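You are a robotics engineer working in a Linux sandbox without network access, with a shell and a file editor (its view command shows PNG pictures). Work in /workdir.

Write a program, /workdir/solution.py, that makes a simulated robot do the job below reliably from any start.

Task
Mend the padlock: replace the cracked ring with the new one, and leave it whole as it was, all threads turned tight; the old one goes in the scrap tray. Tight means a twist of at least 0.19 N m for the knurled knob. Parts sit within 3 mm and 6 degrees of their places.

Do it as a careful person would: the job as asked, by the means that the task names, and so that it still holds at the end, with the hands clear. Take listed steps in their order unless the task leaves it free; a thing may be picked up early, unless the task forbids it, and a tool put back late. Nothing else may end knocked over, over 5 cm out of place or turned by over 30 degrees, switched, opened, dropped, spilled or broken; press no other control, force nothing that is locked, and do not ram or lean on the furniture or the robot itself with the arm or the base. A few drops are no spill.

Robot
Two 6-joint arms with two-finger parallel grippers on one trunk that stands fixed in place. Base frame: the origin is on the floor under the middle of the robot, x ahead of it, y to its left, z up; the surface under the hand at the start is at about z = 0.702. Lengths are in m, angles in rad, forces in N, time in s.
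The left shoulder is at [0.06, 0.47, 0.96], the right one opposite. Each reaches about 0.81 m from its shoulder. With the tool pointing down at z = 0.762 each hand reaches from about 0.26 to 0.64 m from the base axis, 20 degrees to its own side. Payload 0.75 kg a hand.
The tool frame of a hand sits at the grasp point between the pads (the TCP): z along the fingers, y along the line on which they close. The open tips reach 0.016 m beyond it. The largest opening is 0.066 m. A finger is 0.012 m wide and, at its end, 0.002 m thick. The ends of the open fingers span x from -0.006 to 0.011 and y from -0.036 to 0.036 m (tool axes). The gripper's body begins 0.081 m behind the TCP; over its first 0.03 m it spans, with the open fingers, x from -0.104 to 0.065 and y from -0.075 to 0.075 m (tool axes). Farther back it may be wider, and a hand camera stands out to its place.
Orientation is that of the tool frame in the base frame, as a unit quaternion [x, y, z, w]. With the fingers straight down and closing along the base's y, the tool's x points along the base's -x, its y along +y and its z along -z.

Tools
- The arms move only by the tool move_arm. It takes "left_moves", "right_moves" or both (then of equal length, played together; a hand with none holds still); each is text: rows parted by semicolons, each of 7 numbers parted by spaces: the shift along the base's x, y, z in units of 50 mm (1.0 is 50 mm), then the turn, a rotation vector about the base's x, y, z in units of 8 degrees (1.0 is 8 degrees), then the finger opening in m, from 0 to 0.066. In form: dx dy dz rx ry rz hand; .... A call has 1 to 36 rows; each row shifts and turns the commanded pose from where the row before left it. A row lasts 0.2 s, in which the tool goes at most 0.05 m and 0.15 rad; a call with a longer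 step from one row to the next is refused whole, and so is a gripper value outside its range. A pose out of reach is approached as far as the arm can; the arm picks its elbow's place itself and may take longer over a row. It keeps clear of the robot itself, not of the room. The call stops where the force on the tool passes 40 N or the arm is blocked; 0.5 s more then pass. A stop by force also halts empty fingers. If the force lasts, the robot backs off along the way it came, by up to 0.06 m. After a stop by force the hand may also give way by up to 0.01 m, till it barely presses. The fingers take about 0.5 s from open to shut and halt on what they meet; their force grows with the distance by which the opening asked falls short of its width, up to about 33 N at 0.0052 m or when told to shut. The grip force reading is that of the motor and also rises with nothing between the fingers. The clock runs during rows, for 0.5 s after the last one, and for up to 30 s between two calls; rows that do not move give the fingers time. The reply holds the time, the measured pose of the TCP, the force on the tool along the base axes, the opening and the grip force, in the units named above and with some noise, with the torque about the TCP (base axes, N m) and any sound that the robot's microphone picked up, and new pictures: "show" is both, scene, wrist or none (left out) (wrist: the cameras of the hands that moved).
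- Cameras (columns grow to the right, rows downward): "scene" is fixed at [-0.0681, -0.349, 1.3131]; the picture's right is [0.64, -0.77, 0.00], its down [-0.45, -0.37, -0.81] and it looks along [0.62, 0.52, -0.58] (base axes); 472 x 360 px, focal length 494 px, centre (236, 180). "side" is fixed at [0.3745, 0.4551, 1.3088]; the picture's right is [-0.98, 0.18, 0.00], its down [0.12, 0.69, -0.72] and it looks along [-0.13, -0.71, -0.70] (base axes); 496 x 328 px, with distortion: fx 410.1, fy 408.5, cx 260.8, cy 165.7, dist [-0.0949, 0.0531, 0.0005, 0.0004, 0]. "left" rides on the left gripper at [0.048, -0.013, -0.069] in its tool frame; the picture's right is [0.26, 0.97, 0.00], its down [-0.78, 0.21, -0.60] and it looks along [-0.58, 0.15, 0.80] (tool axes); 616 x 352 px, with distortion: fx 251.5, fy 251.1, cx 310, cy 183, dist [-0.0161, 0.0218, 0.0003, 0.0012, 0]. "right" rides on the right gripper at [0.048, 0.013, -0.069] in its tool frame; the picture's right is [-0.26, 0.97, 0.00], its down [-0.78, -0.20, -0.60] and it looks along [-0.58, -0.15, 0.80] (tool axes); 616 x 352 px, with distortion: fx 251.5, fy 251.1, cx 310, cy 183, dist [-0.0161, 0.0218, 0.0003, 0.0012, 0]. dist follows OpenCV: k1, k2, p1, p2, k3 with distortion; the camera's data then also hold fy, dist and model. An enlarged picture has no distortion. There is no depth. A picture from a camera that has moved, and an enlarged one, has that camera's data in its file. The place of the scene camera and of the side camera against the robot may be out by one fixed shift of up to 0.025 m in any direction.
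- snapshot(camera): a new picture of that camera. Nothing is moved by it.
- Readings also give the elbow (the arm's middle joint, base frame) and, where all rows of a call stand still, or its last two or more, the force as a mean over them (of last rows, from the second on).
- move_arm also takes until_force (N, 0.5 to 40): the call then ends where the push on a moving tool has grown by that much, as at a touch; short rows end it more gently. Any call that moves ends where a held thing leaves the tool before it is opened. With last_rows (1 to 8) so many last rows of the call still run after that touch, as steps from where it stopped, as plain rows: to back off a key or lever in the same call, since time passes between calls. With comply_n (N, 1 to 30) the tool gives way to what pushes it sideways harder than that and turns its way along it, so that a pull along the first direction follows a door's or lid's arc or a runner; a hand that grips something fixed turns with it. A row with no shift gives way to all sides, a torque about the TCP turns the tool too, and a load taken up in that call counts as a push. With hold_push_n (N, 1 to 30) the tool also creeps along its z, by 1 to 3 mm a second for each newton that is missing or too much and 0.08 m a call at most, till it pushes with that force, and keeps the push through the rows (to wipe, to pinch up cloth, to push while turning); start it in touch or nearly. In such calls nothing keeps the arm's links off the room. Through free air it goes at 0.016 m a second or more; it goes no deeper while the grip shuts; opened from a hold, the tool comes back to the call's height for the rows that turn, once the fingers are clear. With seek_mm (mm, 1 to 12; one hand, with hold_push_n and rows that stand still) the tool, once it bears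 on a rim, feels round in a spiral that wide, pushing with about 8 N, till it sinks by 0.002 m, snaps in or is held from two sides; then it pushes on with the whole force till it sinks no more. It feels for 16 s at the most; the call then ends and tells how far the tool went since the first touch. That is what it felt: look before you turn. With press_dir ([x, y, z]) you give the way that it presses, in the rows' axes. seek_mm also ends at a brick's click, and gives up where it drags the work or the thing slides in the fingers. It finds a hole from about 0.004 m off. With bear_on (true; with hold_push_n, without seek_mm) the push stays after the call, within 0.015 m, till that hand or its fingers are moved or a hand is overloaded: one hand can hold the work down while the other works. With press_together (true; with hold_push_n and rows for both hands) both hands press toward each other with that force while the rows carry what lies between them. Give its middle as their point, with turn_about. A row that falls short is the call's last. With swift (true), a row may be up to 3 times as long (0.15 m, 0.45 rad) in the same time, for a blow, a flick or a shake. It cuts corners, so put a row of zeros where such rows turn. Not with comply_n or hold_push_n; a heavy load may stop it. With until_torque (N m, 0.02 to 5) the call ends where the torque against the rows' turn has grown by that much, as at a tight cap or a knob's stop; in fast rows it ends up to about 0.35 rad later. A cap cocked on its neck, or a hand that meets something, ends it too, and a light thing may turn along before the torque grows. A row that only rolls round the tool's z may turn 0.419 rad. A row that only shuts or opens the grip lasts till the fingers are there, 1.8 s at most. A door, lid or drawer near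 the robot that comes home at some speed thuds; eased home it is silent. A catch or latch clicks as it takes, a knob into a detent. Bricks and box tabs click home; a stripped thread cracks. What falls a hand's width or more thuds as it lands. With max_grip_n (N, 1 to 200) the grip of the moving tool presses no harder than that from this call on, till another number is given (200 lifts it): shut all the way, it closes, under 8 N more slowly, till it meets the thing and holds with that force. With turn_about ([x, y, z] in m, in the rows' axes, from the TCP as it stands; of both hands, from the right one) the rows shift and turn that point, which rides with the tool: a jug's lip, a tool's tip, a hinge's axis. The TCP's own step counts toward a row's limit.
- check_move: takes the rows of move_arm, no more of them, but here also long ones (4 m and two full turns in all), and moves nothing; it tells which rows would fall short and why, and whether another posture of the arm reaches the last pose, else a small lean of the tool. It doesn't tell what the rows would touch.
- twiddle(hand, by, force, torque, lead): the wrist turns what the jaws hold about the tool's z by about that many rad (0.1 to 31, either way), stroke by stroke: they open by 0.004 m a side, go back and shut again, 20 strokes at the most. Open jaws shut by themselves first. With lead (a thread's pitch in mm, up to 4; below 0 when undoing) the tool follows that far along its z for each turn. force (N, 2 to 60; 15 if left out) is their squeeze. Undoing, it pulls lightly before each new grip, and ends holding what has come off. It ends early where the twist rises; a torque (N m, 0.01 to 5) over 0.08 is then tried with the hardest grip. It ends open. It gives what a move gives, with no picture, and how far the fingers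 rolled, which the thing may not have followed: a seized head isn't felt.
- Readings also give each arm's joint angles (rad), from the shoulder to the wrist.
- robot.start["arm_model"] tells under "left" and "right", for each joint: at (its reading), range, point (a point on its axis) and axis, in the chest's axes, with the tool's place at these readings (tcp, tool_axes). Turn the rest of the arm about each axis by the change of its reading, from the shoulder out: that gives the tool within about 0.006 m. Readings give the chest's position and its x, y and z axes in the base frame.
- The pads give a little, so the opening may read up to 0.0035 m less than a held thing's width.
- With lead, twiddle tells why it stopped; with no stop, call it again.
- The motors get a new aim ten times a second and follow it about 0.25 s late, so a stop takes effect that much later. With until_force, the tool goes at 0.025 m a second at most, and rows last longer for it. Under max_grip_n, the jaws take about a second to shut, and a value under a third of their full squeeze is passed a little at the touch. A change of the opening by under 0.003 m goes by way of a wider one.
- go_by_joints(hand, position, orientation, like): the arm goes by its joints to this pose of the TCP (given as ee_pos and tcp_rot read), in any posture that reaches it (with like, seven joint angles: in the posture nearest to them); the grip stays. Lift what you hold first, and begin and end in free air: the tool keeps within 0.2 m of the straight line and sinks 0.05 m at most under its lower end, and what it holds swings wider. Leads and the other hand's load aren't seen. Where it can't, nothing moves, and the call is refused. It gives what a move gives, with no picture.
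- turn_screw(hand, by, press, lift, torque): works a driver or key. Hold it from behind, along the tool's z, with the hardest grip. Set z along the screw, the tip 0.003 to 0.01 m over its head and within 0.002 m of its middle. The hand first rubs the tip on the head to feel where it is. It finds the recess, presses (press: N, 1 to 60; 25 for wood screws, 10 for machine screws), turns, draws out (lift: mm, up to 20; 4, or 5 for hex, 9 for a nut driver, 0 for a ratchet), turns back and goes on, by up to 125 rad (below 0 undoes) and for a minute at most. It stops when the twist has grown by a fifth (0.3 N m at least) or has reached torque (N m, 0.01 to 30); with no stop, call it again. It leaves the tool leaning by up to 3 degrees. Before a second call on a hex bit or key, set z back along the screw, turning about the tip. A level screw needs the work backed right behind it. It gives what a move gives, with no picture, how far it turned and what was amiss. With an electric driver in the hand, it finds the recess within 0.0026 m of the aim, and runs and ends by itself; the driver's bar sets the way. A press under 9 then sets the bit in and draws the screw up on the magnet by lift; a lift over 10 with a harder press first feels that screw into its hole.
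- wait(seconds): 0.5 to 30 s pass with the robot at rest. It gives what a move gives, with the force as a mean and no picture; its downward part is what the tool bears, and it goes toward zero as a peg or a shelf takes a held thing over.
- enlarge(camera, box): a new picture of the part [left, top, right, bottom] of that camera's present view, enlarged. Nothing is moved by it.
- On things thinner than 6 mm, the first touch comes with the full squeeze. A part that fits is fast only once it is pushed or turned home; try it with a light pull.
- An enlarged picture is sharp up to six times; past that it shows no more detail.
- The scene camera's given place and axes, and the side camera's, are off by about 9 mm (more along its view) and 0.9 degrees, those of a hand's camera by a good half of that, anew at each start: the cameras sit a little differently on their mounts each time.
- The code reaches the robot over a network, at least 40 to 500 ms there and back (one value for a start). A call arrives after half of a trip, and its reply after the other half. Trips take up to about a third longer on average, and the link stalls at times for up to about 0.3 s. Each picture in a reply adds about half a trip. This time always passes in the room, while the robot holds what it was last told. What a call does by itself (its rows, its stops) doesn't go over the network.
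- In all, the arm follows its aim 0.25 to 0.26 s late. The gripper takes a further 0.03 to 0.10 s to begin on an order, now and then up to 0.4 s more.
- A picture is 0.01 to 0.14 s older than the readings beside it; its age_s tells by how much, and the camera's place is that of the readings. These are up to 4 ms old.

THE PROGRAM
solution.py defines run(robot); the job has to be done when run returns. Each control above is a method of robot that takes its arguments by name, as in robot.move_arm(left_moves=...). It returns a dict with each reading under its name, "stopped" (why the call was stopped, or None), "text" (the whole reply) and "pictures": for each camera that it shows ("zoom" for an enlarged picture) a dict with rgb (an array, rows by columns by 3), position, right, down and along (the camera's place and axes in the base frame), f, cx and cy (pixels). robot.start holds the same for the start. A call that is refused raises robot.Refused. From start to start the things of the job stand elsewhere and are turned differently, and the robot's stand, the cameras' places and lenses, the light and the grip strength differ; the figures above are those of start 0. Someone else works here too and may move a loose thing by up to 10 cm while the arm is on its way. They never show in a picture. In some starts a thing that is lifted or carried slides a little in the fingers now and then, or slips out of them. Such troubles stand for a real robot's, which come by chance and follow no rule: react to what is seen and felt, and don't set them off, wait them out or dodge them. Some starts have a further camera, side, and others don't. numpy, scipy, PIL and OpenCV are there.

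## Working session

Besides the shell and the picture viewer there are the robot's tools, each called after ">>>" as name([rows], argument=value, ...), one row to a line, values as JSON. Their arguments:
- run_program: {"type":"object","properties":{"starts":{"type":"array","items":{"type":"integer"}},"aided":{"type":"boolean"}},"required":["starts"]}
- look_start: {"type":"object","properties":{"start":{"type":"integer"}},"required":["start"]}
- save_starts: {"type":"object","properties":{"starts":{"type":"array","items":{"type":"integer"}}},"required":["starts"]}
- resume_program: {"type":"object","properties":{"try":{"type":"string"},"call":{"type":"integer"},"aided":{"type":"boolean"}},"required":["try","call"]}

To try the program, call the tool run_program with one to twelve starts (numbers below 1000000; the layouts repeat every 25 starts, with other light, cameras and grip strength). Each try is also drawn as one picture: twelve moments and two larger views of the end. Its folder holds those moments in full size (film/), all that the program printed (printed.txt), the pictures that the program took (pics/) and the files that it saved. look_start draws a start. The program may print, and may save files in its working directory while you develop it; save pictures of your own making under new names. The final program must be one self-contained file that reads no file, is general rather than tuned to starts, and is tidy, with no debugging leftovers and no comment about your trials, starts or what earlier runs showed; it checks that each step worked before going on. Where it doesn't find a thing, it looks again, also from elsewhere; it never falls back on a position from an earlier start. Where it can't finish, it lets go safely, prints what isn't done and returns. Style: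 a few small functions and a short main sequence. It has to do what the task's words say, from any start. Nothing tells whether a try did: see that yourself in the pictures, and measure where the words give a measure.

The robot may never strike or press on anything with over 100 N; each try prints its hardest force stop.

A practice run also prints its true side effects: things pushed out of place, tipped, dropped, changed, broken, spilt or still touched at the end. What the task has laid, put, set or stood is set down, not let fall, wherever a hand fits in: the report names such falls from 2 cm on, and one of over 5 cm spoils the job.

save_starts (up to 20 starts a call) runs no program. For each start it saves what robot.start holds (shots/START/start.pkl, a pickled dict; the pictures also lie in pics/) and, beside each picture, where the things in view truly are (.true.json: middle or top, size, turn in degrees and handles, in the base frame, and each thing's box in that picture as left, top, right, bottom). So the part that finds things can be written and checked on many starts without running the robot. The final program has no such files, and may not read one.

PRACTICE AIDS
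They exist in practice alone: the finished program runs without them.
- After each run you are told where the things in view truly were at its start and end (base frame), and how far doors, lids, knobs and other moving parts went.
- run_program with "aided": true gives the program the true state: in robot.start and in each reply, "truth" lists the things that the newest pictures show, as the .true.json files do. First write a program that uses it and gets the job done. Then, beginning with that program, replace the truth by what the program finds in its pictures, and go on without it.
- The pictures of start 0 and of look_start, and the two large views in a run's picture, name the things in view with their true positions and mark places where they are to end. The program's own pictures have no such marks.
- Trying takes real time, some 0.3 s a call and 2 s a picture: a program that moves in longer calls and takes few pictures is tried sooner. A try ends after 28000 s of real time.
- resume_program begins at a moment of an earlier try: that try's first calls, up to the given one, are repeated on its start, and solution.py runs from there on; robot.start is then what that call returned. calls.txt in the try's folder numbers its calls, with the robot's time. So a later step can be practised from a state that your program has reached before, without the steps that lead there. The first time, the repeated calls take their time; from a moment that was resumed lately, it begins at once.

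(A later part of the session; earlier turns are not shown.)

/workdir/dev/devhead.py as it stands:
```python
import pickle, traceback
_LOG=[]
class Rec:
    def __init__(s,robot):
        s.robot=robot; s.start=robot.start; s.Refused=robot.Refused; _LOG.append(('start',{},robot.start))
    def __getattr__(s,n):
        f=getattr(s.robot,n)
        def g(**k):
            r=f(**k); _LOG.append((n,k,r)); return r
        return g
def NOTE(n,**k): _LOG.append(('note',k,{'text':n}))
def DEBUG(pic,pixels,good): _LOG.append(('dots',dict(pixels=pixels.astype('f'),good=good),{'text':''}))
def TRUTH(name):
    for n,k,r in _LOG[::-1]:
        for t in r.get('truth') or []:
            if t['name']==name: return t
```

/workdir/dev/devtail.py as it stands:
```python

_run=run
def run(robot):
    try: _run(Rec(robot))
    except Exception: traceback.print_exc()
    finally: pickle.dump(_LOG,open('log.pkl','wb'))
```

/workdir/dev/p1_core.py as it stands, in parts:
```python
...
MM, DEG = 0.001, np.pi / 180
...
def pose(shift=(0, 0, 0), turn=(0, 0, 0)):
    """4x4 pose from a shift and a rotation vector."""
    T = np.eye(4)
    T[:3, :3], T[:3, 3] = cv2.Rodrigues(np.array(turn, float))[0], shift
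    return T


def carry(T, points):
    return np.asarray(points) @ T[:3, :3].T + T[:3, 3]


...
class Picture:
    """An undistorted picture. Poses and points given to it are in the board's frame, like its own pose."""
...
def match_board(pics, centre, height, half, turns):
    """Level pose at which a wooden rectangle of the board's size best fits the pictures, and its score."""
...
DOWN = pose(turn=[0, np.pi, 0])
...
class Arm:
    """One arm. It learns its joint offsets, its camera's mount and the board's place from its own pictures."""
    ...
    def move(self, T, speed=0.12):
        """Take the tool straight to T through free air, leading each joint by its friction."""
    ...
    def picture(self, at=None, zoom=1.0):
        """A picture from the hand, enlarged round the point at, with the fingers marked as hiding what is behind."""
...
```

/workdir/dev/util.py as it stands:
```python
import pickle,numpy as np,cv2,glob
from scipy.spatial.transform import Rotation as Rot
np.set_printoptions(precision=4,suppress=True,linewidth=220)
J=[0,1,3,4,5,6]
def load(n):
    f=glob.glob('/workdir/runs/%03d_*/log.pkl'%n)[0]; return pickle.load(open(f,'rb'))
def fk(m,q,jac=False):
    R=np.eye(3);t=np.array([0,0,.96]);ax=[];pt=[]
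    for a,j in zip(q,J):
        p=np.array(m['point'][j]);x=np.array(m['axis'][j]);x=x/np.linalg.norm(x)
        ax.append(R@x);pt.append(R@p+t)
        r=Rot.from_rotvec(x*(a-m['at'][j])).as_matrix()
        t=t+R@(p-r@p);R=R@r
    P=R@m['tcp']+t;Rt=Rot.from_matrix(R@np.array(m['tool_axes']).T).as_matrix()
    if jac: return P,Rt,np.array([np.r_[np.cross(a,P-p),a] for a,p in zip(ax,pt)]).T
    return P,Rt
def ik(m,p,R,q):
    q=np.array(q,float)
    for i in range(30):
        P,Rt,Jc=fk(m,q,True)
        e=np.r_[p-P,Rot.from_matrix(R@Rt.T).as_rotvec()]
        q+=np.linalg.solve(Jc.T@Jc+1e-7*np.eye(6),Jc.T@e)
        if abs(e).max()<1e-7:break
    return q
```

View /workdir/v/a.png

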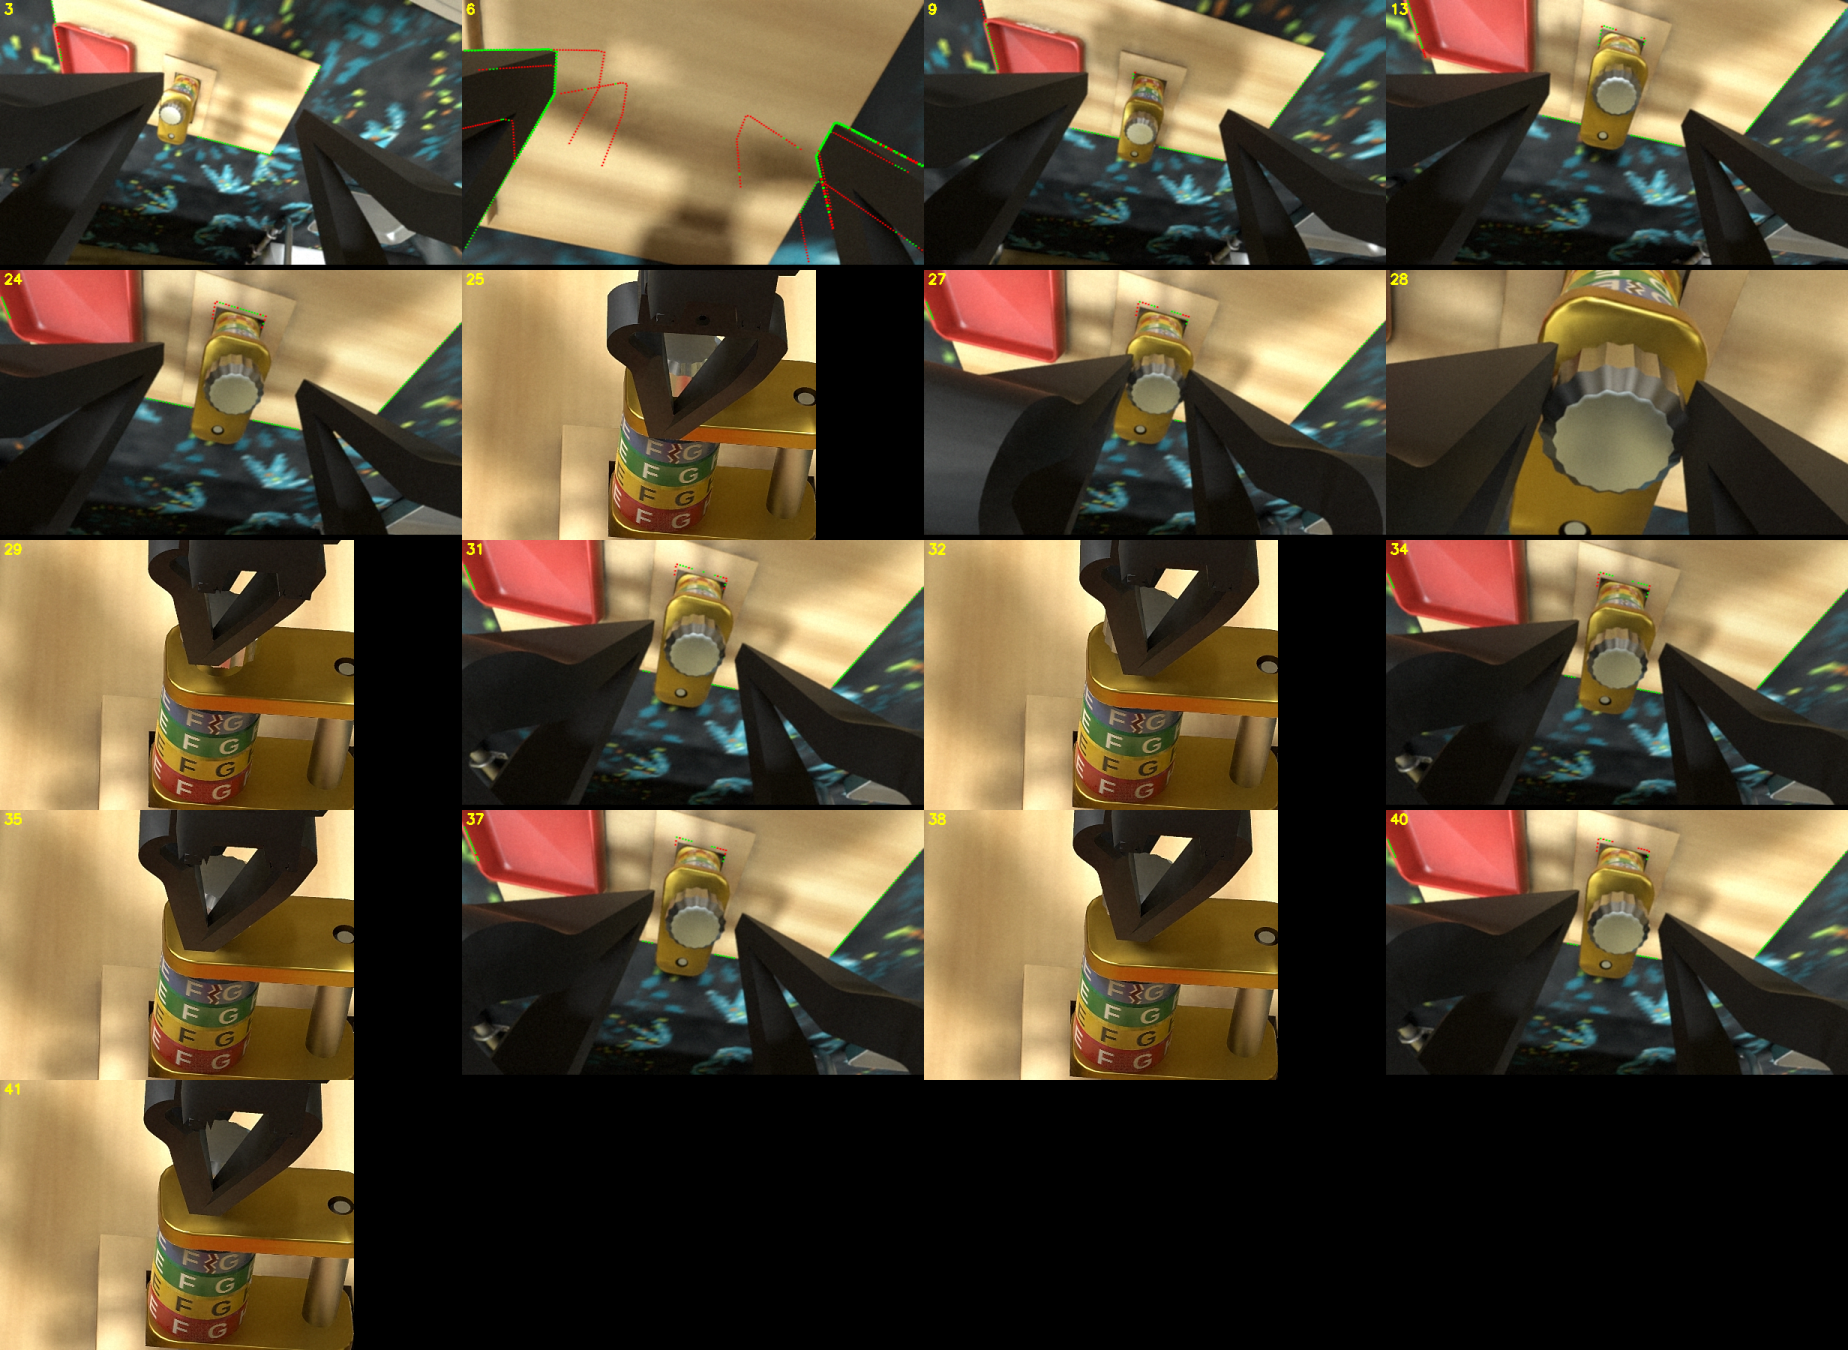

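```bash
cd /workdir && cat dev/jlog.py; python3 dev/jlog.py 4 left 0 200; python3 - <<'E'
import sys;sys.path.insert(0,'dev')
from util import *
L=load(5);m=L[0][2]['arm_model']['left']
for k in m: print(k,m[k])
print(L[1][2]['text'])
E
```

```text
import sys;sys.path.insert(0,'/workdir/dev')
from util import *
L=load(int(sys.argv[1]));h=sys.argv[2];lo,hi=int(sys.argv[3]),int(sys.argv[4]);s=L[0][2];m=s['arm_model'][h]
q=np.array(s[h+'_joint angles'])[J];cp=np.array(s[h+'_ee_pos']);cR=fk(m,q)[1];c=0;qc0=q
for n,k,r in L[1:]:
    if n in('note','dots'):continue
    c+=1
    if h+'_moves' in k and n=='move_arm':
        rows=np.array([[float(v) for v in row.split()] for row in k[h+'_moves'].split(';')])
        for w in rows: cp=cp+w[:3]*.05;cR=Rot.from_rotvec(np.radians(w[3:6]*8)).as_matrix()@cR
        q1=np.array(r[h+'_joint angles'])[J];qc=ik(m,cp,cR,q1)
        if lo<=c<=hi:print(c,len(rows),'dcmd',((qc-qc0)*1000).round().astype(int),'dq',((q1-q)*1000).round().astype(int),'lag',((qc-q1)*1000).round().astype(int))
        q=q1;qc0=qc
2 8 dcmd [ 133  437 -149    4 -305  134] dq [ 127  428 -124    0 -309  133] lag [  6   9 -25   4   4   1]
5 4 dcmd [   0  176  -42    0 -134   -1] dq [   2  175  -43    0 -131    3] lag [  3   9 -24   4   0  -3]
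8 19 dcmd [ -172    75   -60    -3   -13 -2265] dq [ -169    89   -84    19    13 -2278] lag [  0  -5   0 -18 -26  10]
11 7 dcmd [ 25 -74 134   1 -59 722] dq [ 14 -49 117   2 -65 709] lag [ 11 -30  17 -19 -21  23]
14 7 dcmd [ 55 -29  52   1 -23 752] dq [ 59 -40  68  -5 -40 761] lag [  6 -19   1 -13  -4  15]
17 13 dcmd [  80  102 -184    0   79 1477] dq [  89   80 -168  -28   79 1498] lag [ -2   3 -15  15  -4  -7]
20 7 dcmd [ -13   87 -161   -1   73  686] dq [   0   92 -173    0   87  689] lag [-15  -2  -2  14 -18 -10]
23 26 dcmd [ -291  -243   466   304  -318 -3444] dq [ -307  -230   465   333  -314 -3458] lag [  1 -15  -2 -14 -22   4]
24 3 dcmd [   0  101   26   38 -121  -56] dq [   0   86   17   41 -121  -61] lag [  1   0   7 -17 -21   9]
26 4 dcmd [   0 -137  -44  -51  172   76] dq [  -2 -110  -33  -49  171   70] lag [  3 -26  -4 -19 -20  15]
27 15 dcmd [ 436  302 -561 -290  358 2172] dq [ 435  261 -529 -313  323 2184] lag [  4  15 -36   4  15   3]
28 5 dcmd [ -29  180  -24    0 -155  -29] dq [ -16  184  -23   -1 -155  -13] lag [ -9  10 -37   5  14 -13]
29 2 dcmd [0 0 0 0 0 0] dq [0 0 0 0 0 0] lag [ -9  10 -37   5  14 -13]
31 2 dcmd [0 0 0 0 0 0] dq [-2  0 -1  0 -5  0] lag [ -7  10 -36   5  19 -13]
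33 2 dcmd [0 0 0 0 0 0] dq [ 0  0  0 -4  1  0] lag [ -7  10 -36   9  18 -13]
35 2 dcmd [0 0 0 0 0 0] dq [ 0  3 -7  2  0 -1] lag [ -7   7 -29   7  18 -12]
37 2 dcmd [0 0 0 0 0 0] dq [ 0  0  0  0  2 -2] lag [ -7   7 -29   7  16 -10]
39 4 dcmd [   0 -129  -70    0  199    0] dq [  0 -98 -77  -2 204  -2] lag [ -7 -24 -22   9  11  -8]
40 8 dcmd [-341 -384  681    0 -297 -341] dq [-349 -396  660    7 -284 -347] lag [  1 -12   0   2  -2  -2]
41 4 dcmd [  20  128   21    0 -149   19] dq [  12  107   28    0 -157    9] lag [ 9  9 -7  2  7  8]
44 15 dcmd [    1     1    -2    -3     2 -1569] dq [    0     8    -2    19    24 -1568] lag [  9   1  -7 -19 -15   8]
47 8 dcmd [  0   0   1   2  -1 784] dq [  0   0   0   2  -9 770] lag [  9   1  -6 -20  -7  22]
50 8 dcmd [ -20 -111  -10    1  120  765] dq [ -5 -99   2 -21 100 785] lag [ -6 -11 -18   2  13   2]
51 5 dcmd [ 177  172 -300    0  127  178] dq [ 169  150 -288   -5  126  182] lag [  2  11 -30   7  14  -3]
52 1 dcmd [-3  5 -8  0  4 -3] dq [ 0  5 -9  0  5  0] lag [  0  11 -29   7  13  -5]
53 1 dcmd [-3  5 -9  0  4 -3] dq [  0   5 -11   0   3   0] lag [ -3  11 -27   7  14  -8]
54 1 dcmd [-3  5 -9  0  4 -3] dq [ 0  6 -8  0  4  0] lag [ -6  10 -28   7  14 -11]
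55 1 dcmd [-3  5 -9  0  4 -3] dq [-1  3 -9  0  5  0] lag [ -7  12 -27   7  13 -13]
56 1 dcmd [-3  5 -9  0  4 -3] dq [ -2   9 -12   0   5  -2] lag [ -8   7 -24   7  11 -14]
57 1 dcmd [-3  5 -9  0  4 -3] dq [-5  2 -6  0  2 -3] lag [ -6  10 -27   7  13 -14]
58 1 dcmd [-3  5 -9  0  4 -3] dq [ -2   5 -10   0   5  -4] lag [ -6  10 -26   7  12 -12]
59 1 dcmd [-3  5 -9  0  4 -3] dq [-4  3 -5  0  2 -3] lag [ -5  12 -30   7  14 -12]
60 1 dcmd [ 3 -5  9  0 -4  3] dq [0 2 0 0 0 0] lag [ -2   5 -21   7  10  -9]
61 1 dcmd [ 3 -5  9  0 -4  3] dq [ 0  0  0  0 -2  0] lag [  0   0 -12   7   8  -7]
62 1 dcmd [ 3 -5  9  0 -4  3] dq [ 0  0  8  0 -3  0] lag [  3  -5 -11   7   7  -4]
63 1 dcmd [ 3 -5  9  0 -4  3] dq [ 0  0  6  0 -4  1] lag [ 6 -9 -8  7  8 -2]
64 1 dcmd [ 3 -5  9  0 -4  3] dq [ 2  0  8  0 -5  2] lag [  6 -14  -8   7   9  -2]
65 1 dcmd [ 3 -5  9  0 -4  3] dq [ 2 -2  6  0  0  2] lag [  7 -17  -5   7   5  -1]
66 1 dcmd [ 3 -5  9  0 -4  3] dq [ 5 -5 10  0 -5  5] lag [  5 -17  -6   7   6  -3]
67 1 dcmd [ 3 -5  8  0 -4  3] dq [ 2 -2  4  0 -4  2] lag [  5 -20  -2   7   6  -3]
68 1 dcmd [ 3 -5  8  0 -4  3] dq [ 3 -5 12  0 -7  2] lag [  5 -19  -6   7  10  -2]
69 1 dcmd [ 3 -5  8  0 -4  3] dq [ 2 -7 10  0 -3  3] lag [  6 -17  -7   7   9  -2]
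70 1 dcmd [ 3 -5  8  0 -4  3] dq [ 5 -3  7  0 -4  4] lag [  3 -19  -6   7   9  -3]
71 1 dcmd [ 3 -5  8  0 -4  3] dq [ 2 -7  9  0 -1  1] lag [  4 -16  -7   7   7  -2]
72 1 dcmd [ 3 -5  8  0 -4  3] dq [ 5 -4  7  0 -4  6] lag [  2 -17  -6   7   7  -5]
73 1 dcmd [ 3 -5  8  0 -4  3] dq [ 0 -3  9  0 -3  1] lag [  5 -18  -7   7   7  -3]
74 1 dcmd [ 3 -5  8  0 -3  3] dq [ 2 -6  7  0 -2  2] lag [  6 -17  -6   7   5  -2]
75 1 dcmd [ 3 -4  8  0 -3  3] dq [ 4 -6  8  0 -5  4] lag [  5 -15  -6   7   7  -3]
76 1 dcmd [-3  4 -8  0  3 -3] dq [0 0 0 0 0 0] lag [  2 -11 -14   7  10  -6]
77 1 dcmd [-3  5 -8  0  3 -3] dq [0 0 0 0 0 1] lag [ -1  -6 -22   7  14 -10]
78 1 dcmd [-3  5 -8  0  4 -3] dq [ 0  0 -5  0  7  0] lag [ -4  -2 -25   7  10 -13]
79 1 dcmd [-3  5 -8  0  4 -3] dq [ 0  0 -5  0  3 -1] lag [ -7   3 -28   7  11 -15]
80 1 dcmd [-3  5 -8  0  4 -3] dq [  0   0 -10   2   5  -6] lag [-10   7 -26   5   9 -11]
81 1 dcmd [-3  5 -8  0  4 -3] dq [-7  1 -7  1  2 -5] lag [ -5  11 -27   4  11  -9]
82 1 dcmd [-3  5 -8  0  4 -3] dq [ 0  7 -9  0  2 -2] lag [ -8   9 -27   4  13 -10]
83 1 dcmd [-3  5 -8  0  4 -3] dq [ -4   5 -11   0   5  -1] lag [ -7   8 -24   4  11 -12]
84 1 dcmd [-3 -4  7  0 -3 -3] dq [-3  0  0  0  0 -4] lag [ -7   4 -17   4   8 -11]
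85 1 dcmd [-3 -4  7  0 -3 -3] dq [-6  2  0  0 -3 -5] lag [-4 -2 -9  4  8 -9]
86 1 dcmd [-3 -4  7  0 -3 -3] dq [-1 -2  4  0 -2 -2] lag [ -6  -4  -6   4   7 -10]
87 1 dcmd [-3 -4  7  0 -3 -3] dq [-4  0 10  0 -4 -3] lag [ -5  -8  -9   4   8 -10]
88 1 dcmd [-3 -4  7  0 -3 -3] dq [ 0  0  9  0 -3  0] lag [ -8 -12 -11   4   8 -13]
89 1 dcmd [-3 -4  7  0 -3 -3] dq [-7  0  7  0 -4 -6] lag [ -5 -16 -11   4   8 -11]
90 1 dcmd [-3 -4  7  0 -3 -3] dq [-2 -7  7  0 -1 -3] lag [ -6 -13 -11   4   6 -11]
91 1 dcmd [-3 -4  7  0 -3 -3] dq [-5 -3  7  0 -4 -5] lag [ -4 -14 -11   4   7  -9]
92 1 dcmd [ 3  4 -7  0  3  3] dq [0 0 0 0 0 0] lag [ -1 -10 -18   4  10  -6]
93 1 dcmd [ 3  4 -7  0  3  3] dq [ 0 -2  0  2  2  0] lag [  2  -4 -25   2  11  -3]
94 1 dcmd [ 3  4 -7  0  3  3] dq [ 0  0 -4  0  3  0] lag [  6   0 -28   2  12   1]
95 1 dcmd [ 3  4 -7  0  3  3] dq [ 0  0 -8  0  4  1] lag [  9   4 -27   2  11   3]
96 1 dcmd [ 3  4 -7  0  3  3] dq [ 4  0 -7  0  3  4] lag [  8   8 -27   2  11   2]
97 1 dcmd [ 3  4 -7  0  3  3] dq [  5   4 -11   0   4   5] lag [  6   8 -23   2  10   0]
98 1 dcmd [ 3  4 -7  0  3  3] dq [ 3  1 -5  0  3  4] lag [  6  11 -26   2  10  -1]
99 1 dcmd [ 3  4 -7  0  3  3] dq [  2   7 -10   0   4   1] lag [  7   8 -23   2   9   1]
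100 1 dcmd [ 3  4 -7  0  3  3] dq [ 4  4 -6  0  3  4] lag [  6   9 -24   2  10   0]
101 1 dcmd [ 3  4 -7  0  3  3] dq [ 3  3 -5  0  0  2] lag [  6  10 -27   2  13   2]
102 1 dcmd [ 3  4 -8  0  3  3] dq [ 2  2 -5  0  4  1] lag [  7  12 -29   2  12   4]
103 1 dcmd [ 3  4 -8  0  3  3] dq [  3   9 -12   0   5   4] lag [  8   7 -25   2  11   3]
104 1 dcmd [ 3  4 -8  0  3  3] dq [ 4  2 -6  0  3  3] lag [  7   9 -27   2  11   3]
105 1 dcmd [ 3  4 -8  0  3  3] dq [ 3  3 -7  0  2  4] lag [  7  11 -27   2  12   2]
106 1 dcmd [ 3  4 -8  0  3  3] dq [  0   5 -10   0   5   2] lag [ 10  10 -25   2  11   3]
107 1 dcmd [ 3  4 -8  0  4  3] dq [ 4  6 -9  0  4  3] lag [  9   8 -24   2  10   3]
108 1 dcmd [-3 -4  8  0 -4 -3] dq [2 0 0 0 2 2] lag [  4   4 -16   2   5  -2]
109 1 dcmd [-3 -4  8  0 -3 -3] dq [ 0  0  0  0 -4  0] lag [ 1  0 -8  2  5 -5]
110 1 dcmd [-3 -4  8  0 -3 -3] dq [ 0  0  5  0 -3  0] lag [-2 -5 -6  2  5 -8]
111 1 dcmd [-3 -4  8  0 -3 -3] dq [ 0  0  7  0 -4  0] lag [ -5  -9  -5   2   6 -11]
112 1 dcmd [-3 -4  8  0 -3 -3] dq [-2  0  9  0 -3 -4] lag [ -7 -13  -6   2   5 -10]
113 1 dcmd [-3 -4  8  0 -3 -3] dq [-2  0  9  0 -6 -3] lag [ -8 -17  -8   2   8 -10]
114 1 dcmd [-3 -4  7  0 -3 -3] dq [-3  0  5  0 -3 -2] lag [ -8 -21  -5   2   8 -12]
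115 1 dcmd [-3 -4  7  0 -3 -3] dq [-6 -6  9  0 -5 -5] lag [ -5 -20  -7   2   9 -10]
116 1 dcmd [ 0 -3 -2  0  5  0] dq [ 0 -7  2  0  2  0] lag [ -5 -16 -11   2  12 -10]
117 1 dcmd [ 0 -3 -2  0  5  0] dq [ 0 -1  0  0  3  0] lag [ -5 -17 -13   2  14 -10]
118 1 dcmd [ 0 -3 -2  0  5  0] dq [ 0 -2  0  0  9  0] lag [ -5 -18 -15   2  11 -10]
119 1 dcmd [ 0 -3 -2  0  5  0] dq [ 0 -5  0  0  3  0] lag [ -5 -16 -18   2  13 -10]
120 1 dcmd [ 0 -3 -2  0  5  0] dq [ 0 -2  0  0  7  0] lag [ -5 -17 -20   2  11 -10]
121 1 dcmd [ 0 -3 -2  0  5  0] dq [ 0 -4  0  0  4  0] lag [ -5 -16 -22   2  12 -10]
122 1 dcmd [ 0 -3 -2  0  5  0] dq [ 0  0 -2  0  7  0] lag [ -5 -19 -23   2  10 -10]
123 1 dcmd [ 0 -3 -2  0  5  0] dq [ 0 -1 -4  0  5  0] lag [ -5 -20 -21   2  10 -10]
124 1 dcmd [ 0  3  2  0 -5  0] dq [0 0 0 0 0 0] lag [ -5 -18 -19   2   5 -10]
125 1 dcmd [ 0  3  2  0 -5  0] dq [ 0 -2  0  0 -4 -2] lag [ -5 -13 -16   2   4  -8]
126 1 dcmd [ 0  3  2  0 -5  0] dq [ 0  0  0  0 -7  0] lag [ -5 -10 -14   2   6  -8]
127 1 dcmd [ 0  3  2  0 -5  0] dq [ 0  0  0  0 -7  0] lag [ -5  -7 -12   2   8  -8]
128 1 dcmd [ 0  3  2  0 -5  0] dq [-1  0  0  0 -5  0] lag [-4 -4 -9  2  8 -8]
129 1 dcmd [ 0  3  2  0 -5  0] dq [ 0  0  0  0 -3  0] lag [-4 -1 -7  2  5 -8]
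130 1 dcmd [ 0  3  2  0 -5  0] dq [ 0  0  2  0 -6  0] lag [-4  1 -7  2  6 -8]
131 1 dcmd [ 0  3  2  0 -5  0] dq [ 0  0  4  0 -8  0] lag [-4  4 -9  2  9 -8]
132 1 dcmd [ 0  3  2  0 -5  0] dq [ 0  0  1  0 -2  0] lag [-4  7 -8  2  6 -8]
133 1 dcmd [ 0  3  2  0 -5  0] dq [ 0  2  0  0 -5  0] lag [-4  8 -6  2  6 -8]
134 1 dcmd [ 0  3  2  0 -5  0] dq [ 0  3  4  0 -5  0] lag [-4  8 -8  2  6 -8]
135 1 dcmd [ 0  3  2  0 -5  0] dq [ 0  2  3  0 -6  0] lag [-4 10 -9  2  7 -8]
136 1 dcmd [ 0  3  2  0 -5  0] dq [ 0  3  0  0 -5  0] lag [-4 10 -7  2  7 -8]
137 1 dcmd [ 0  3  2  0 -5  0] dq [ 0  6  2  0 -5  0] lag [-4  7 -7  2  7 -8]
138 1 dcmd [ 0  3  2  0 -5  0] dq [ 0  0  2  0 -4  0] lag [-4 10 -8  2  7 -8]
139 1 dcmd [ 0  3  2  0 -5  0] dq [ 0  1  3  0 -5  0] lag [-4 12 -9  2  7 -8]
140 1 dcmd [ 0 -3 -2  0  5  0] dq [0 0 0 0 2 0] lag [ -4   9 -11   2  10  -8]
141 1 dcmd [ 0 -3 -2  0  5  0] dq [0 0 0 0 5 0] lag [ -4   6 -12   2   9  -8]
142 1 dcmd [ 0 -3 -2  0  5  0] dq [0 2 0 0 4 0] lag [ -4   1 -14   2  10  -8]
143 1 dcmd [ 0 -3 -2  0  5  0] dq [-2 -2  2  0  3  0] lag [ -2   0 -18   2  12  -8]
144 1 dcmd [ 0 -3 -2  0  5  0] dq [0 0 0 0 7 0] lag [ -2  -4 -20   2  10  -8]
145 1 dcmd [ 0 -3 -2  0  5  0] dq [ 0  0 -2  0  2  0] lag [ -2  -7 -20   2  13  -8]
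146 1 dcmd [ 0 -3 -2  0  5  0] dq [ 0  0  0  0  5 -2] lag [ -2 -10 -22   2  13  -6]
147 1 dcmd [ 0 -3 -2  0  5  0] dq [0 0 0 0 7 0] lag [ -2 -13 -24   2  11  -6]
148 1 dcmd [  4   5  -9 -10  12   8] dq [  0   0  -7 -10  12   2] lag [  2  -8 -26   2  11   0]
149 1 dcmd [  4   5  -9 -10  12   8] dq [  0   0 -14  -6  14   0] lag [  6  -3 -21  -2   9   8]
150 1 dcmd [  4   5  -9 -10  12   7] dq [  2   0  -5 -12  11   9] lag [  7   3 -25   1  10   6]
151 1 dcmd [ 4  5 -9 -9 12  7] dq [  3   0  -9 -10  12   9] lag [  8   8 -25   1  10   5]
152 1 dcmd [ -4  -5   9   9 -12  -7] dq [ 2  0  0  3 -5  1] lag [  2   3 -16   8   3  -4]
153 1 dcmd [ -4  -5   9  10 -12  -7] dq [  0   0   0   5 -13   0] lag [ -1  -3  -7  12   4 -11]
154 1 dcmd [ -4  -5   9  10 -12  -8] dq [  0   0   7  21 -14  -8] lag [ -5  -8  -5   1   6 -11]
155 1 dcmd [ -4  -5   9  10 -12  -8] dq [-2  0  2  4 -3 -6] lag [ -7 -13   2   7  -3 -13]
156 1 dcmd [ -4  -5   9  10 -12  -8] dq [ -3   0  14  14 -17 -14] lag [ -7 -17  -3   3   3  -7]
157 1 dcmd [ -4  -5   9  10 -12  -8] dq [ -2  -5  12   5 -13  -5] lag [ -9 -17  -6   8   4 -10]
158 1 dcmd [ -4  -5   9  10 -12  -9] dq [ -5  -5  13  12 -21  -3] lag [ -8 -17 -11   7  13 -16]
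159 1 dcmd [ -4  -5   9  11 -11  -9] dq [ -6  -2   0  12   0 -13] lag [ -6 -20  -2   5   2 -12]
160 1 dcmd [  4   5  -9 -11  11   9] dq [-1  0  0 -5  6  0] lag [ -1 -15 -11   0   7  -3]
161 1 dcmd [  4   5  -9 -10  12   9] dq [ 0  0  0 -5 10  0] lag [  3 -10 -19  -6   9   6]
162 1 dcmd [  4   5  -9 -10  12   8] dq [  0   0   0 -12   4   4] lag [  7  -5 -28  -4  17  10]
163 1 dcmd [  4   5  -9 -10  12   8] dq [  1   0 -11 -16  15  19] lag [  9  -1 -26   2  13  -1]
164 1 dcmd [ -3   6 -10   9  14  -7] dq [  2   0 -10  10  14   0] lag [  4   5 -26   1  13  -7]
165 1 dcmd [ -3   6 -10   8  14  -7] dq [  0   4 -13   4  16  -5] lag [  1   7 -23   5  10  -9]
166 1 dcmd [ -3   6 -10   8  14  -6] dq [ 0  1 -5  5 10 -7] lag [ -2  12 -29   8  14  -8]
167 1 dcmd [ -3   6 -10   8  14  -6] dq [  0   6 -12   7  16   0] lag [ -6  12 -27  10  12 -15]
168 1 dcmd [  3  -6  10  -8 -14   6] dq [ 0  1 -2  0  0 -2] lag [ -2   5 -15   1  -2  -6]
169 1 dcmd [  3  -6  10  -8 -14   6] dq [  0   0   2 -10 -21   0] lag [ 1 -1 -6  3  5  0]
170 1 dcmd [  3  -6  10  -8 -14   7] dq [  0   0  12  -4 -16   0] lag [ 4 -7 -8 -1  8  7]
171 1 dcmd [  3  -6  10  -9 -14   7] dq [  0   0   9 -12 -15   9] lag [  7 -13  -7   2   9   4]
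172 1 dcmd [  3  -6  10  -9 -13   7] dq [  5  -1  10 -12 -12  12] lag [  6 -17  -7   5   8  -1]
173 1 dcmd [  3  -6  10  -9 -13   7] dq [ 2 -4  7 -4 -9  5] lag [  7 -19  -4   0   4   2]
174 1 dcmd [  3  -5  10  -9 -13   8] dq [  2  -7  11  -8 -12   9] lag [  8 -17  -5  -1   2   0]
175 1 dcmd [  3  -5  10  -9 -13   8] dq [  3  -3   9  -7 -14   4] lag [  8 -19  -4  -4   3   4]
176 1 dcmd [ -3   5 -10   9  13  -8] dq [0 0 1 3 7 0] lag [  5 -14 -15   3   9  -4]
177 1 dcmd [ -3   5 -10   9  13  -8] dq [ 0  0 -1  5  8  0] lag [  2  -9 -24   7  15 -11]
178 1 dcmd [ -3   6 -10   9  13  -7] dq [ 0  0 -9  7 18 -7] lag [ -1  -3 -25   9  10 -12]
179 1 dcmd [ -3   6 -10   9  13  -7] dq [ 0  0 -9  9 12 -4] lag [ -5   2 -26   9  11 -15]
180 1 dcmd [ 0  0  0  0  0 12] dq [ 0  0 -3  7  4 -7] lag [ -5   2 -23   2   7   4]
181 1 dcmd [ 0  0  0  0  0 12] dq [ 0  0 -4  0  5 14] lag [ -5   2 -19   2   2   2]
182 1 dcmd [ 0  0  0  0  0 12] dq [  0   0   0   0 -11  10] lag [ -5   2 -19   2  13   4]
183 1 dcmd [ 0  0  0  0  0 12] dq [ 0  0  0  0  2 11] lag [ -5   2 -19   2  11   5]
184 1 dcmd [  0   0   0   0   0 -12] dq [0 0 0 0 0 0] lag [ -5   2 -19   2  11  -7]
185 1 dcmd [  0   0   0   0   0 -12] dq [ 0  0 -2  0  0 -7] lag [ -5   2 -17   2  11 -12]
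186 1 dcmd [  0   0   0   0   0 -12] dq [  0   0   0   0   0 -12] lag [ -5   2 -17   2  11 -12]
187 1 dcmd [  0   0   0   0   0 -12] dq [  0   0   0  -2   0 -12] lag [ -5   2 -17   4  11 -12]
188 1 dcmd [  0   0   0   0   0 -12] dq [ -1   0   0   0   0 -14] lag [ -4   2 -17   4  11 -10]
189 1 dcmd [  0   0   0   0   0 -12] dq [  0   0   0   0   0 -11] lag [ -4   2 -17   4  11 -11]
190 1 dcmd [  0   0   0   0   0 -12] dq [  0   0   0   0   0 -10] lag [ -4   2 -17   4  11 -13]
191 1 dcmd [  0   0   0   0   0 -12] dq [  0   0   0   0   0 -18] lag [ -4   2 -17   4  11  -7]
192 1 dcmd [ 0  0  0  0  0 12] dq [0 0 0 0 0 0] lag [ -4   2 -17   4  11   5]
193 1 dcmd [ 0  0  0  0  0 12] dq [ 0  0  0  0  0 16] lag [ -4   2 -17   4  11   1]
194 1 dcmd [ 0  0  0  0  0 12] dq [0 0 0 0 0 7] lag [ -4   2 -17   4  11   6]
195 1 dcmd [ 0  0  0  0  0 12] dq [ 0  0  0  0  0 16] lag [ -4   2 -17   4  11   2]
at [0.56182, -0.04485, 0.0, 1.84167, 0.00052, 1.36467, 0.55885]
range [[-3.05433, 3.05433], [-1.81514, 1.22173], [0.0, 0.0], [0.03491, 3.10669], [-3.05433, 3.05433], [-1.8326, 2.19911], [-3.05433, 3.05433]]
point [[0.06, 0.47, -0.048], [0.06, 0.47, 0.0], [0.06, 0.47, 0.0], [0.099, 0.4455, 0.3024], [0.2639, 0.3416, 0.2575], [0.3464, 0.2897, 0.2351], [0.3446, 0.2908, 0.1304]]
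axis [[0.0, 0.0, -1.0], [0.5328, 0.8463, 0.0], [0.0, 0.0, 0.0], [0.5328, 0.8463, 0.0], [-0.8247, 0.5192, 0.2241], [0.5327, 0.8463, -0.0005], [0.0171, -0.0102, 0.9998]]
slides [False, False, False, False, False, False, False]
tcp [0.3431, 0.2917, 0.0354]
tool_axes [[-0.9999, 0.0021, 0.0163], [0.0022, 0.9999, 0.0101], [-0.0163, 0.0101, -0.9998]]
time: 2.9
left_ee_pos: [0.3434, 0.2922, 0.9954]
left_tcp_rot: [0.002, 1.0, 0.006, -0.007]
left_force: [-0.2, -0.2, -0.5]
left_wrist_torque: [-0.02, 0.03, -0.02]
left_opening: 0.066
left_grip_force: 0.1
left_joint angles: [0.562, -0.045, 0.0, 1.841, -0.003, 1.365, 0.559]
left_elbow: [0.0988, 0.4452, 1.2621]
right_ee_pos: [0.3276, -0.4215, 1.0479]
right_tcp_rot: [0.003, 1.0, 0.008, -0.001]
right_force: [1.7, 0.5, 0.1]
right_wrist_torque: [0.02, -0.04, -0.04]
right_opening: 0.066
right_grip_force: 0.0
right_joint angles: [0.168, -0.286, 0.0, 1.915, 0.016, 1.515, 0.171]
right_elbow: [0.0333, -0.475, 1.265]
right joints allow a turn about the tool's z of: [2.793, -3.142]
chest position: [-0.0, -0.0001, 0.9598]
chest axes: [[1.0, 0.0, 0.0], [0.0, 1.0, 0.0], [0.0, 0.0, 1.0]]
```

```bash
cd /workdir && python3 dev/log.py 5 -m -t | cut -c1-330; cat runs/005_start7/calls.txt | cut -c1-150 | tail -20
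```

```text
1 move_arm 2.9 r [0.3276, -0.4215, 1.0479] F [1.7, 0.5, 0.1] M [0.02, -0.04, -0.04] g 0.066 0.0 j3 1.92 j6 0.17  
2 move_arm 4.8 l [0.3514, 0.2, 0.9142] F [-1.9, 1.4, 0.6] M [-0.01, 0.02, -0.06] g 0.066 0.1 j3 1.77 j6 0.75  
3      T new [0.302, 0.099, 0.708] 142.0/0 | plate [0.444, 0.15, 0.777] -90.0/0 | knob [0.425, 0.15, 0.792] -90.0/0 | cracked [0.425, 0.15, 0.766] -90.0/0 | frame [0.444, 0.15, 0.751] -90.0/0
3   # board step=[ 1.  -6.5  3.7][-0.1 -2.3 -3.3] share=0.9
4 move_arm 6.6 l [0.3994, 0.2607, 0.8589] F [-0.1, -0.6, 0.2] M [-0.03, 0.02, 0.06] g 0.066 0.1 j3 1.88 j6 0.53  
5 move_arm 8.1 l [0.4005, 0.2576, 0.7742] F [0.9, -0.6, -0.1] M [0.0, -0.01, 0.02] g 0.066 0.0 j3 1.92 j6 0.52  
6      T new [0.302, 0.099, 0.708] 142.0/0 | plate [0.444, 0.15, 0.777] -90.0/0 | knob [0.425, 0.15, 0.792] -90.0/0 | cracked [0.425, 0.15, 0.766] -90.0/0 | frame [0.444, 0.15, 0.751] -90.0/0
6   # fingers step=[ 5.4 -1.6 -4.6][0.1 0.1 0.2] share=0.8523
7 move_arm 10.1 l [0.4033, 0.2546, 0.8597] F [-0.1, -0.2, -1.7] M [0.0, -0.07, 0.02] g 0.066 0.2 j3 1.86 j6 0.52  
8 move_arm 11.7 l [0.3762, 0.1548, 0.8598] F [-1.5, 1.6, 0.2] M [-0.02, 0.0, -0.04] g 0.066 0.1 j3 1.66 j6 0.75  
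9      T new [0.302, 0.099, 0.708] 142.0/0 | plate [0.444, 0.15, 0.777] -90.0/0 | knob [0.425, 0.15, 0.792] -90.0/0 | cracked [0.425, 0.15, 0.766] -90.0/0 | frame [0.444, 0.15, 0.751] -90.0/0
9   # board step=[ 6.8 -1.2 -1.8][1.1 0.7 0.6] share=0.914
10 move_arm 13.3 l [0.4266, 0.154, 0.8328] F [-1.7, 1.3, 0.8] M [0.02, 0.02, 0.05] g 0.066 0.1 j3 1.46 j6 0.70  
10   # settle miss=[-1.1 -2.3 -0. ][-0.2 -0.1 -0.2] strain=[ -6.   13.  -10.   -3.   -0.7  -6. ]
11 move_arm 14.2 l [0.4238, 0.1492, 0.8328] F [-1.0, 1.2, 0.0] M [0.06, 0.05, -0.04] g 0.066 0.0 j3 1.46 j6 0.70  
11   # settle miss=[ 1.7  2.4 -0.1][-0.1 -0.1  0.4] strain=[-0.2  4.5 -1.1  3.  -3.  -2.9]
12 move_arm 15.2 l [0.4253, 0.1513, 0.8327] F [1.1, -1.1, -1.4] M [0.02, 0.0, 0.02] g 0.066 0.1 j3 1.46 j6 0.70  
12   # settle miss=[0.2 0.4 0. ][-0.  -0.3 -0.1] strain=[ -6.  -13.   10.   -1.9  -3.   -1.4]
13      T new [0.302, 0.099, 0.708] 142.0/0 | plate [0.444, 0.15, 0.777] -90.0/0 | knob [0.425, 0.15, 0.792] -90.0/0 | cracked [0.425, 0.15, 0.766] -90.0/0 | frame [0.444, 0.15, 0.751] -90.0/0
13   # board step=[-0.2 -1.5  2.5][-0.2 -0.1 -0.2] share=0.928
14 move_arm 16.4 l [0.423, 0.1498, 0.829] F [3.0, -2.3, -1.1] M [0.02, -0.03, -0.06] g 0.066 0.1 j3 1.47 j6 0.70  
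14   # settle miss=[0.2 0.8 1.2][0.1 0.  0. ] strain=[  6.  -13.   10.   -1.8   0.5  -0.6]
15 move_arm 17.3 l [0.4236, 0.1499, 0.8299] F [2.7, -2.6, -1.0] M [0.02, 0.0, -0.01] g 0.066 0.1 j3 1.48 j6 0.69  
15   # settle miss=[-0.4  0.6  0.2][0.2 0.1 0. ] strain=[ -6.  -13.    4.4  -2.1   3.    0.8]
16 move_arm 18.2 l [0.4222, 0.1516, 0.8305] F [0.5, -0.6, -1.0] M [-0.05, -0.01, 0.0] g 0.066 0.0 j3 1.48 j6 0.70  
16   # settle miss=[ 1.  -1.  -0.4][-0.1 -0.3 -0.2] strain=[-2.2 -5.   0.7 -3.  -2.5  6. ]
17 move_arm 19.1 l [0.4242, 0.1503, 0.8309] F [-2.2, 2.4, 0.1] M [0.02, 0.03, 0.05] g 0.066 0.0 j3 1.47 j6 0.69  
17   # settle miss=[-1.   0.2 -0.7][0.1 0.2 0. ] strain=[ -0.2  13.  -10.   -3.   -3.   -6. ]
18 move_arm 20.0 l [0.4228, 0.1518, 0.8297] F [-0.1, -1.4, 1.3] M [-0.03, -0.01, -0.04] g 0.066 0.0 j3 1.48 j6 0.70  
18   # settle miss=[ 0.4 -1.2  0.4][-0.2 -0.2 -0.2] strain=[ 1.1  6.4 10.  -1.   3.   6. ]
19 move_arm 21.3 l [0.4222, 0.1508, 0.8074] F [0.1, -0.3, 1.0] M [0.01, 0.03, 0.06] g 0.066 0.1 j3 1.49 j6 0.69  
19   # settle miss=[ 1.2 -0.5 -0.2][-0.2 -0.1  0.2] strain=[ 6. 13. 10.  1. -3. -6.]
20 move_arm 22.2 l [0.4257, 0.151, 0.8073] F [-2.0, 2.6, 0.6] M [0.01, 0.02, -0.02] g 0.066 0.0 j3 1.49 j6 0.69  
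20   # settle miss=[-2.4 -0.8 -0.1][ 0.5  0.  -0.6] strain=[  1.3  13.  -10.   -3.    3.    6. ]
21 move_arm 23.1 l [0.4253, 0.151, 0.8074] F [-0.5, 0.9, -0.5] M [-0.02, 0.0, -0.05] g 0.066 0.1 j3 1.49 j6 0.70  
21   # settle miss=[-2.  -0.8 -0.2][-0.   0.4 -0.2] strain=[ 6.   7.1 -5.4  2.8  3.   6. ]
22 move_arm 24.1 l [0.4229, 0.1507, 0.8072] F [-0.3, 1.3, -0.2] M [0.0, 0.0, 0.02] g 0.066 0.1 j3 1.49 j6 0.69  
22   # settle miss=[ 0.5 -0.4 -0. ][-0.2 -0.2  0.3] strain=[ 6.   3.1 -1.8  3.  -1.5 -6. ]
23 move_arm 25.0 l [0.4233, 0.1494, 0.8071] F [-1.2, 0.3, -0.6] M [0.03, -0.01, -0.05] g 0.066 0.1 j3 1.49 j6 0.69  
23   # settle miss=[0.  0.8 0.1][0.2 0.  0.2] strain=[ 2.5  1.2 -0.5 -0.9 -3.   6. ]
24      T new [0.302, 0.099, 0.708] 142.0/0 | plate [0.444, 0.15, 0.777] -90.0/0 | knob [0.425, 0.15, 0.792] -90.0/0 | cracked [0.425, 0.15, 0.766] -90.0/0 | frame [0.444, 0.15, 0.751] -90.0/0
24   # board step=[-1.  -0.7  0.3][-0.1  0.  -0. ] share=0.8839
25      T new [0.302, 0.099, 0.708] 142.0/0 | plate [0.444, 0.15, 0.777] -90.0/0 | knob [0.425, 0.15, 0.792] -90.0/0 | cracked [0.425, 0.15, 0.766] -90.0/0 | frame [0.444, 0.15, 0.751] -90.0/0
26 move_arm 28.7 l [0.4232, 0.1498, 0.8075] F [-0.3, 0.51, -0.08] M [0.03, -0.02, -0.04] g 0.0265 16.5 j3 1.49 j6 0.70  
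27      T new [0.302, 0.099, 0.708] 142.0/0 | plate [0.444, 0.15, 0.777] -90.0/0 | knob [0.425, 0.15, 0.792] -90.0/0 | cracked [0.425, 0.15, 0.766] -90.0/0 | frame [0.444, 0.15, 0.751] -90.0/0
27   # board step=[0.  0.  0.1][-0. -0.  0.] share=0.8472
28      T new [0.302, 0.099, 0.708] 142.0/0 | plate [0.444, 0.15, 0.777] -90.0/0 | knob [0.425, 0.15, 0.792] -90.0/0 | cracked [0.425, 0.15, 0.766] -90.0/0 | frame [0.444, 0.15, 0.751] -90.0/0
29      T new [0.302, 0.099, 0.708] 142.0/0 | plate [0.444, 0.15, 0.777] -90.0/0 | knob [0.425, 0.15, 0.792] -90.0/0 | cracked [0.425, 0.15, 0.766] -90.0/0 | frame [0.444, 0.15, 0.751] -90.0/0
30 twiddle 66.8 l [0.4264, 0.1508, 0.8095] F [-0.27, 0.24, -0.42] M [-0.02, -0.01, 0.01] g 0.0416 0.2 j3 1.49 j6 0.68  ['fingers rolled: -6.301', 'strokes: 4']
31      T new [0.302, 0.099, 0.708] 142.0/0 | plate [0.443, 0.151, 0.777] -89.0/0 | knob [0.424, 0.15, 0.793] -93.0/0 | cracked [0.424, 0.15, 0.766] -89.0/0 | frame [0.443, 0.15, 0.751] -89.0/0
31   # board step=[-0.2  0.1  0.1][ 0.  0. -0.] share=0.8913
32      T new [0.302, 0.099, 0.708] 142.0/0 | plate [0.443, 0.151, 0.777] -89.0/0 | knob [0.424, 0.15, 0.793] -93.0/0 | cracked [0.424, 0.15, 0.766] -89.0/0 | frame [0.443, 0.15, 0.751] -89.0/0
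33 twiddle 107.2 l [0.4218, 0.1497, 0.8071] F [0.05, 0.08, 0.22] M [-0.02, -0.01, 0.0] g 0.0412 0.1 j3 1.50 j6 0.69  ['fingers rolled: -6.301', 'strokes: 4']
34      T new [0.302, 0.099, 0.708] 142.0/0 | plate [0.444, 0.15, 0.777] -89.0/0 | knob [0.425, 0.15, 0.794] -95.0/0 | cracked [0.424, 0.15, 0.766] -89.0/0 | frame [0.444, 0.15, 0.751] -89.0/0
34   # board step=[ 0.1 -0.1  0.1][-0.  0.  0.] share=0.9186
35      T new [0.302, 0.099, 0.708] 142.0/0 | plate [0.444, 0.15, 0.777] -89.0/0 | knob [0.425, 0.15, 0.794] -95.0/0 | cracked [0.424, 0.15, 0.766] -89.0/0 | frame [0.444, 0.15, 0.751] -89.0/0
36 twiddle 145.5 l [0.4252, 0.15, 0.8123] F [0.46, -0.2, -0.33] M [-0.03, 0.0, 0.04] g 0.0414 0.0 j3 1.47 j6 0.67  ['fingers rolled: -6.301', 'strokes: 4']
37      T new [0.302, 0.099, 0.708] 142.0/0 | plate [0.444, 0.149, 0.777] -89.0/0 | knob [0.425, 0.15, 0.795] -99.0/0 | cracked [0.425, 0.15, 0.766] -89.0/0 | frame [0.444, 0.15, 0.751] -89.0/0
37   # board step=[ 0.1  0.6 -0.4][0.1 0.  0. ] share=0.9062
38      T new [0.302, 0.099, 0.708] 142.0/0 | plate [0.444, 0.149, 0.777] -89.0/0 | knob [0.425, 0.15, 0.795] -99.0/0 | cracked [0.425, 0.15, 0.766] -89.0/0 | frame [0.444, 0.15, 0.751] -89.0/0
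39 twiddle 185.1 l [0.4246, 0.1502, 0.8097] F [0.56, -0.32, -0.36] M [-0.01, 0.02, 0.0] g 0.0407 0.0 j3 1.48 j6 0.67  ['fingers rolled: -6.301', 'strokes: 4']
40      T new [0.302, 0.099, 0.708] 142.0/0 | plate [0.443, 0.15, 0.777] -89.0/0 | knob [0.424, 0.15, 0.797] -106.0/0 | cracked [0.424, 0.15, 0.766] -89.0/0 | frame [0.443, 0.15, 0.751] -89.0/0
40   # board step=[-0.1 -0.4  0.4][-0.1  0.   0. ] share=0.875
41      T new [0.302, 0.099, 0.708] 142.0/0 | plate [0.443, 0.15, 0.777] -89.0/0 | knob [0.424, 0.15, 0.797] -106.0/0 | cracked [0.424, 0.15, 0.766] -89.0/0 | frame [0.443, 0.15, 0.751] -89.0/0
22 24.1 s move_arm
23 25.0 s move_arm
24 25.2 s enlarge
25 25.5 s enlarge
26 28.7 s move_arm
27 28.9 s enlarge
28 29.1 s enlarge
29 29.5 s enlarge
30 66.8 s twiddle
31 67.0 s enlarge
32 67.3 s enlarge
33 107.2 s twiddle
34 107.4 s enlarge
35 107.7 s enlarge
36 145.5 s twiddle
37 145.7 s enlarge
38 146.0 s enlarge
39 185.1 s twiddle
40 185.2 s enlarge
41 185.6 s enlarge
```

```bash
cd /workdir && cat > dev/exp4.py <<'E'
def hand(p,yaw=0,tilt=0): return pose(p,[0,0,yaw*DEG])@pose(turn=[0,-tilt*DEG,0])@DOWN@pose([-.003,0,-.016])
def run(robot):
    import os
    pics=[Picture(p) for p in robot.start['pictures'].values()]
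    sc,B=match_board(pics,[.45,0],.712,.45,np.arange(-90,90,5)*DEG)
    print(sc,B[:3,3],TRUTH('mending board')['centre'],os.getcwd(),os.path.exists('/workdir/dev/util.py'))
    name,other=('left','right') if B[1,3]>0 else ('right','left')
    a,o=Arm(robot,name,B),Arm(robot,other,np.eye(4))
    o.move(pose([.33,.42*np.sign(o.pivots[0][1]),1.04])@DOWN,0.2)
    s=np.sign(a.pivots[0][1])
    for p,yaw,tilt in (([-.10,.01*s,.20],-15*s,0),([-.06,0,.15],0,0),([-.03,.03*s,.15],90,0),([-.03,.03*s,.15],0,0),([-.03,.03*s,.15],-90,0)):
        a.move(hand(p,yaw,tilt),.2)
        if p[0]!=-.03 or yaw: a.picture()
    ring=carry(inv(a.board),TRUTH('new ring')['centre'])
    out=carry(a.board,ring)[:2]-a.pivots[1][:2];yaw=np.arctan2(out[1],out[0])/DEG;d=norm(out);out=np.r_[out/d,0]
    tilt=0 if d<.6 else 25
    a.move(hand(ring-out*.03+[0,0,.13],yaw,tilt),.2)
    a.move(hand(ring-out*.02+[0,0,.105],yaw,tilt),.2); a.picture(); a.picture(ring,3)
E
cat dev/devhead.py dev/p1_core.py dev/exp4.py dev/devtail.py > solution.py
```

```text
(no output)
```

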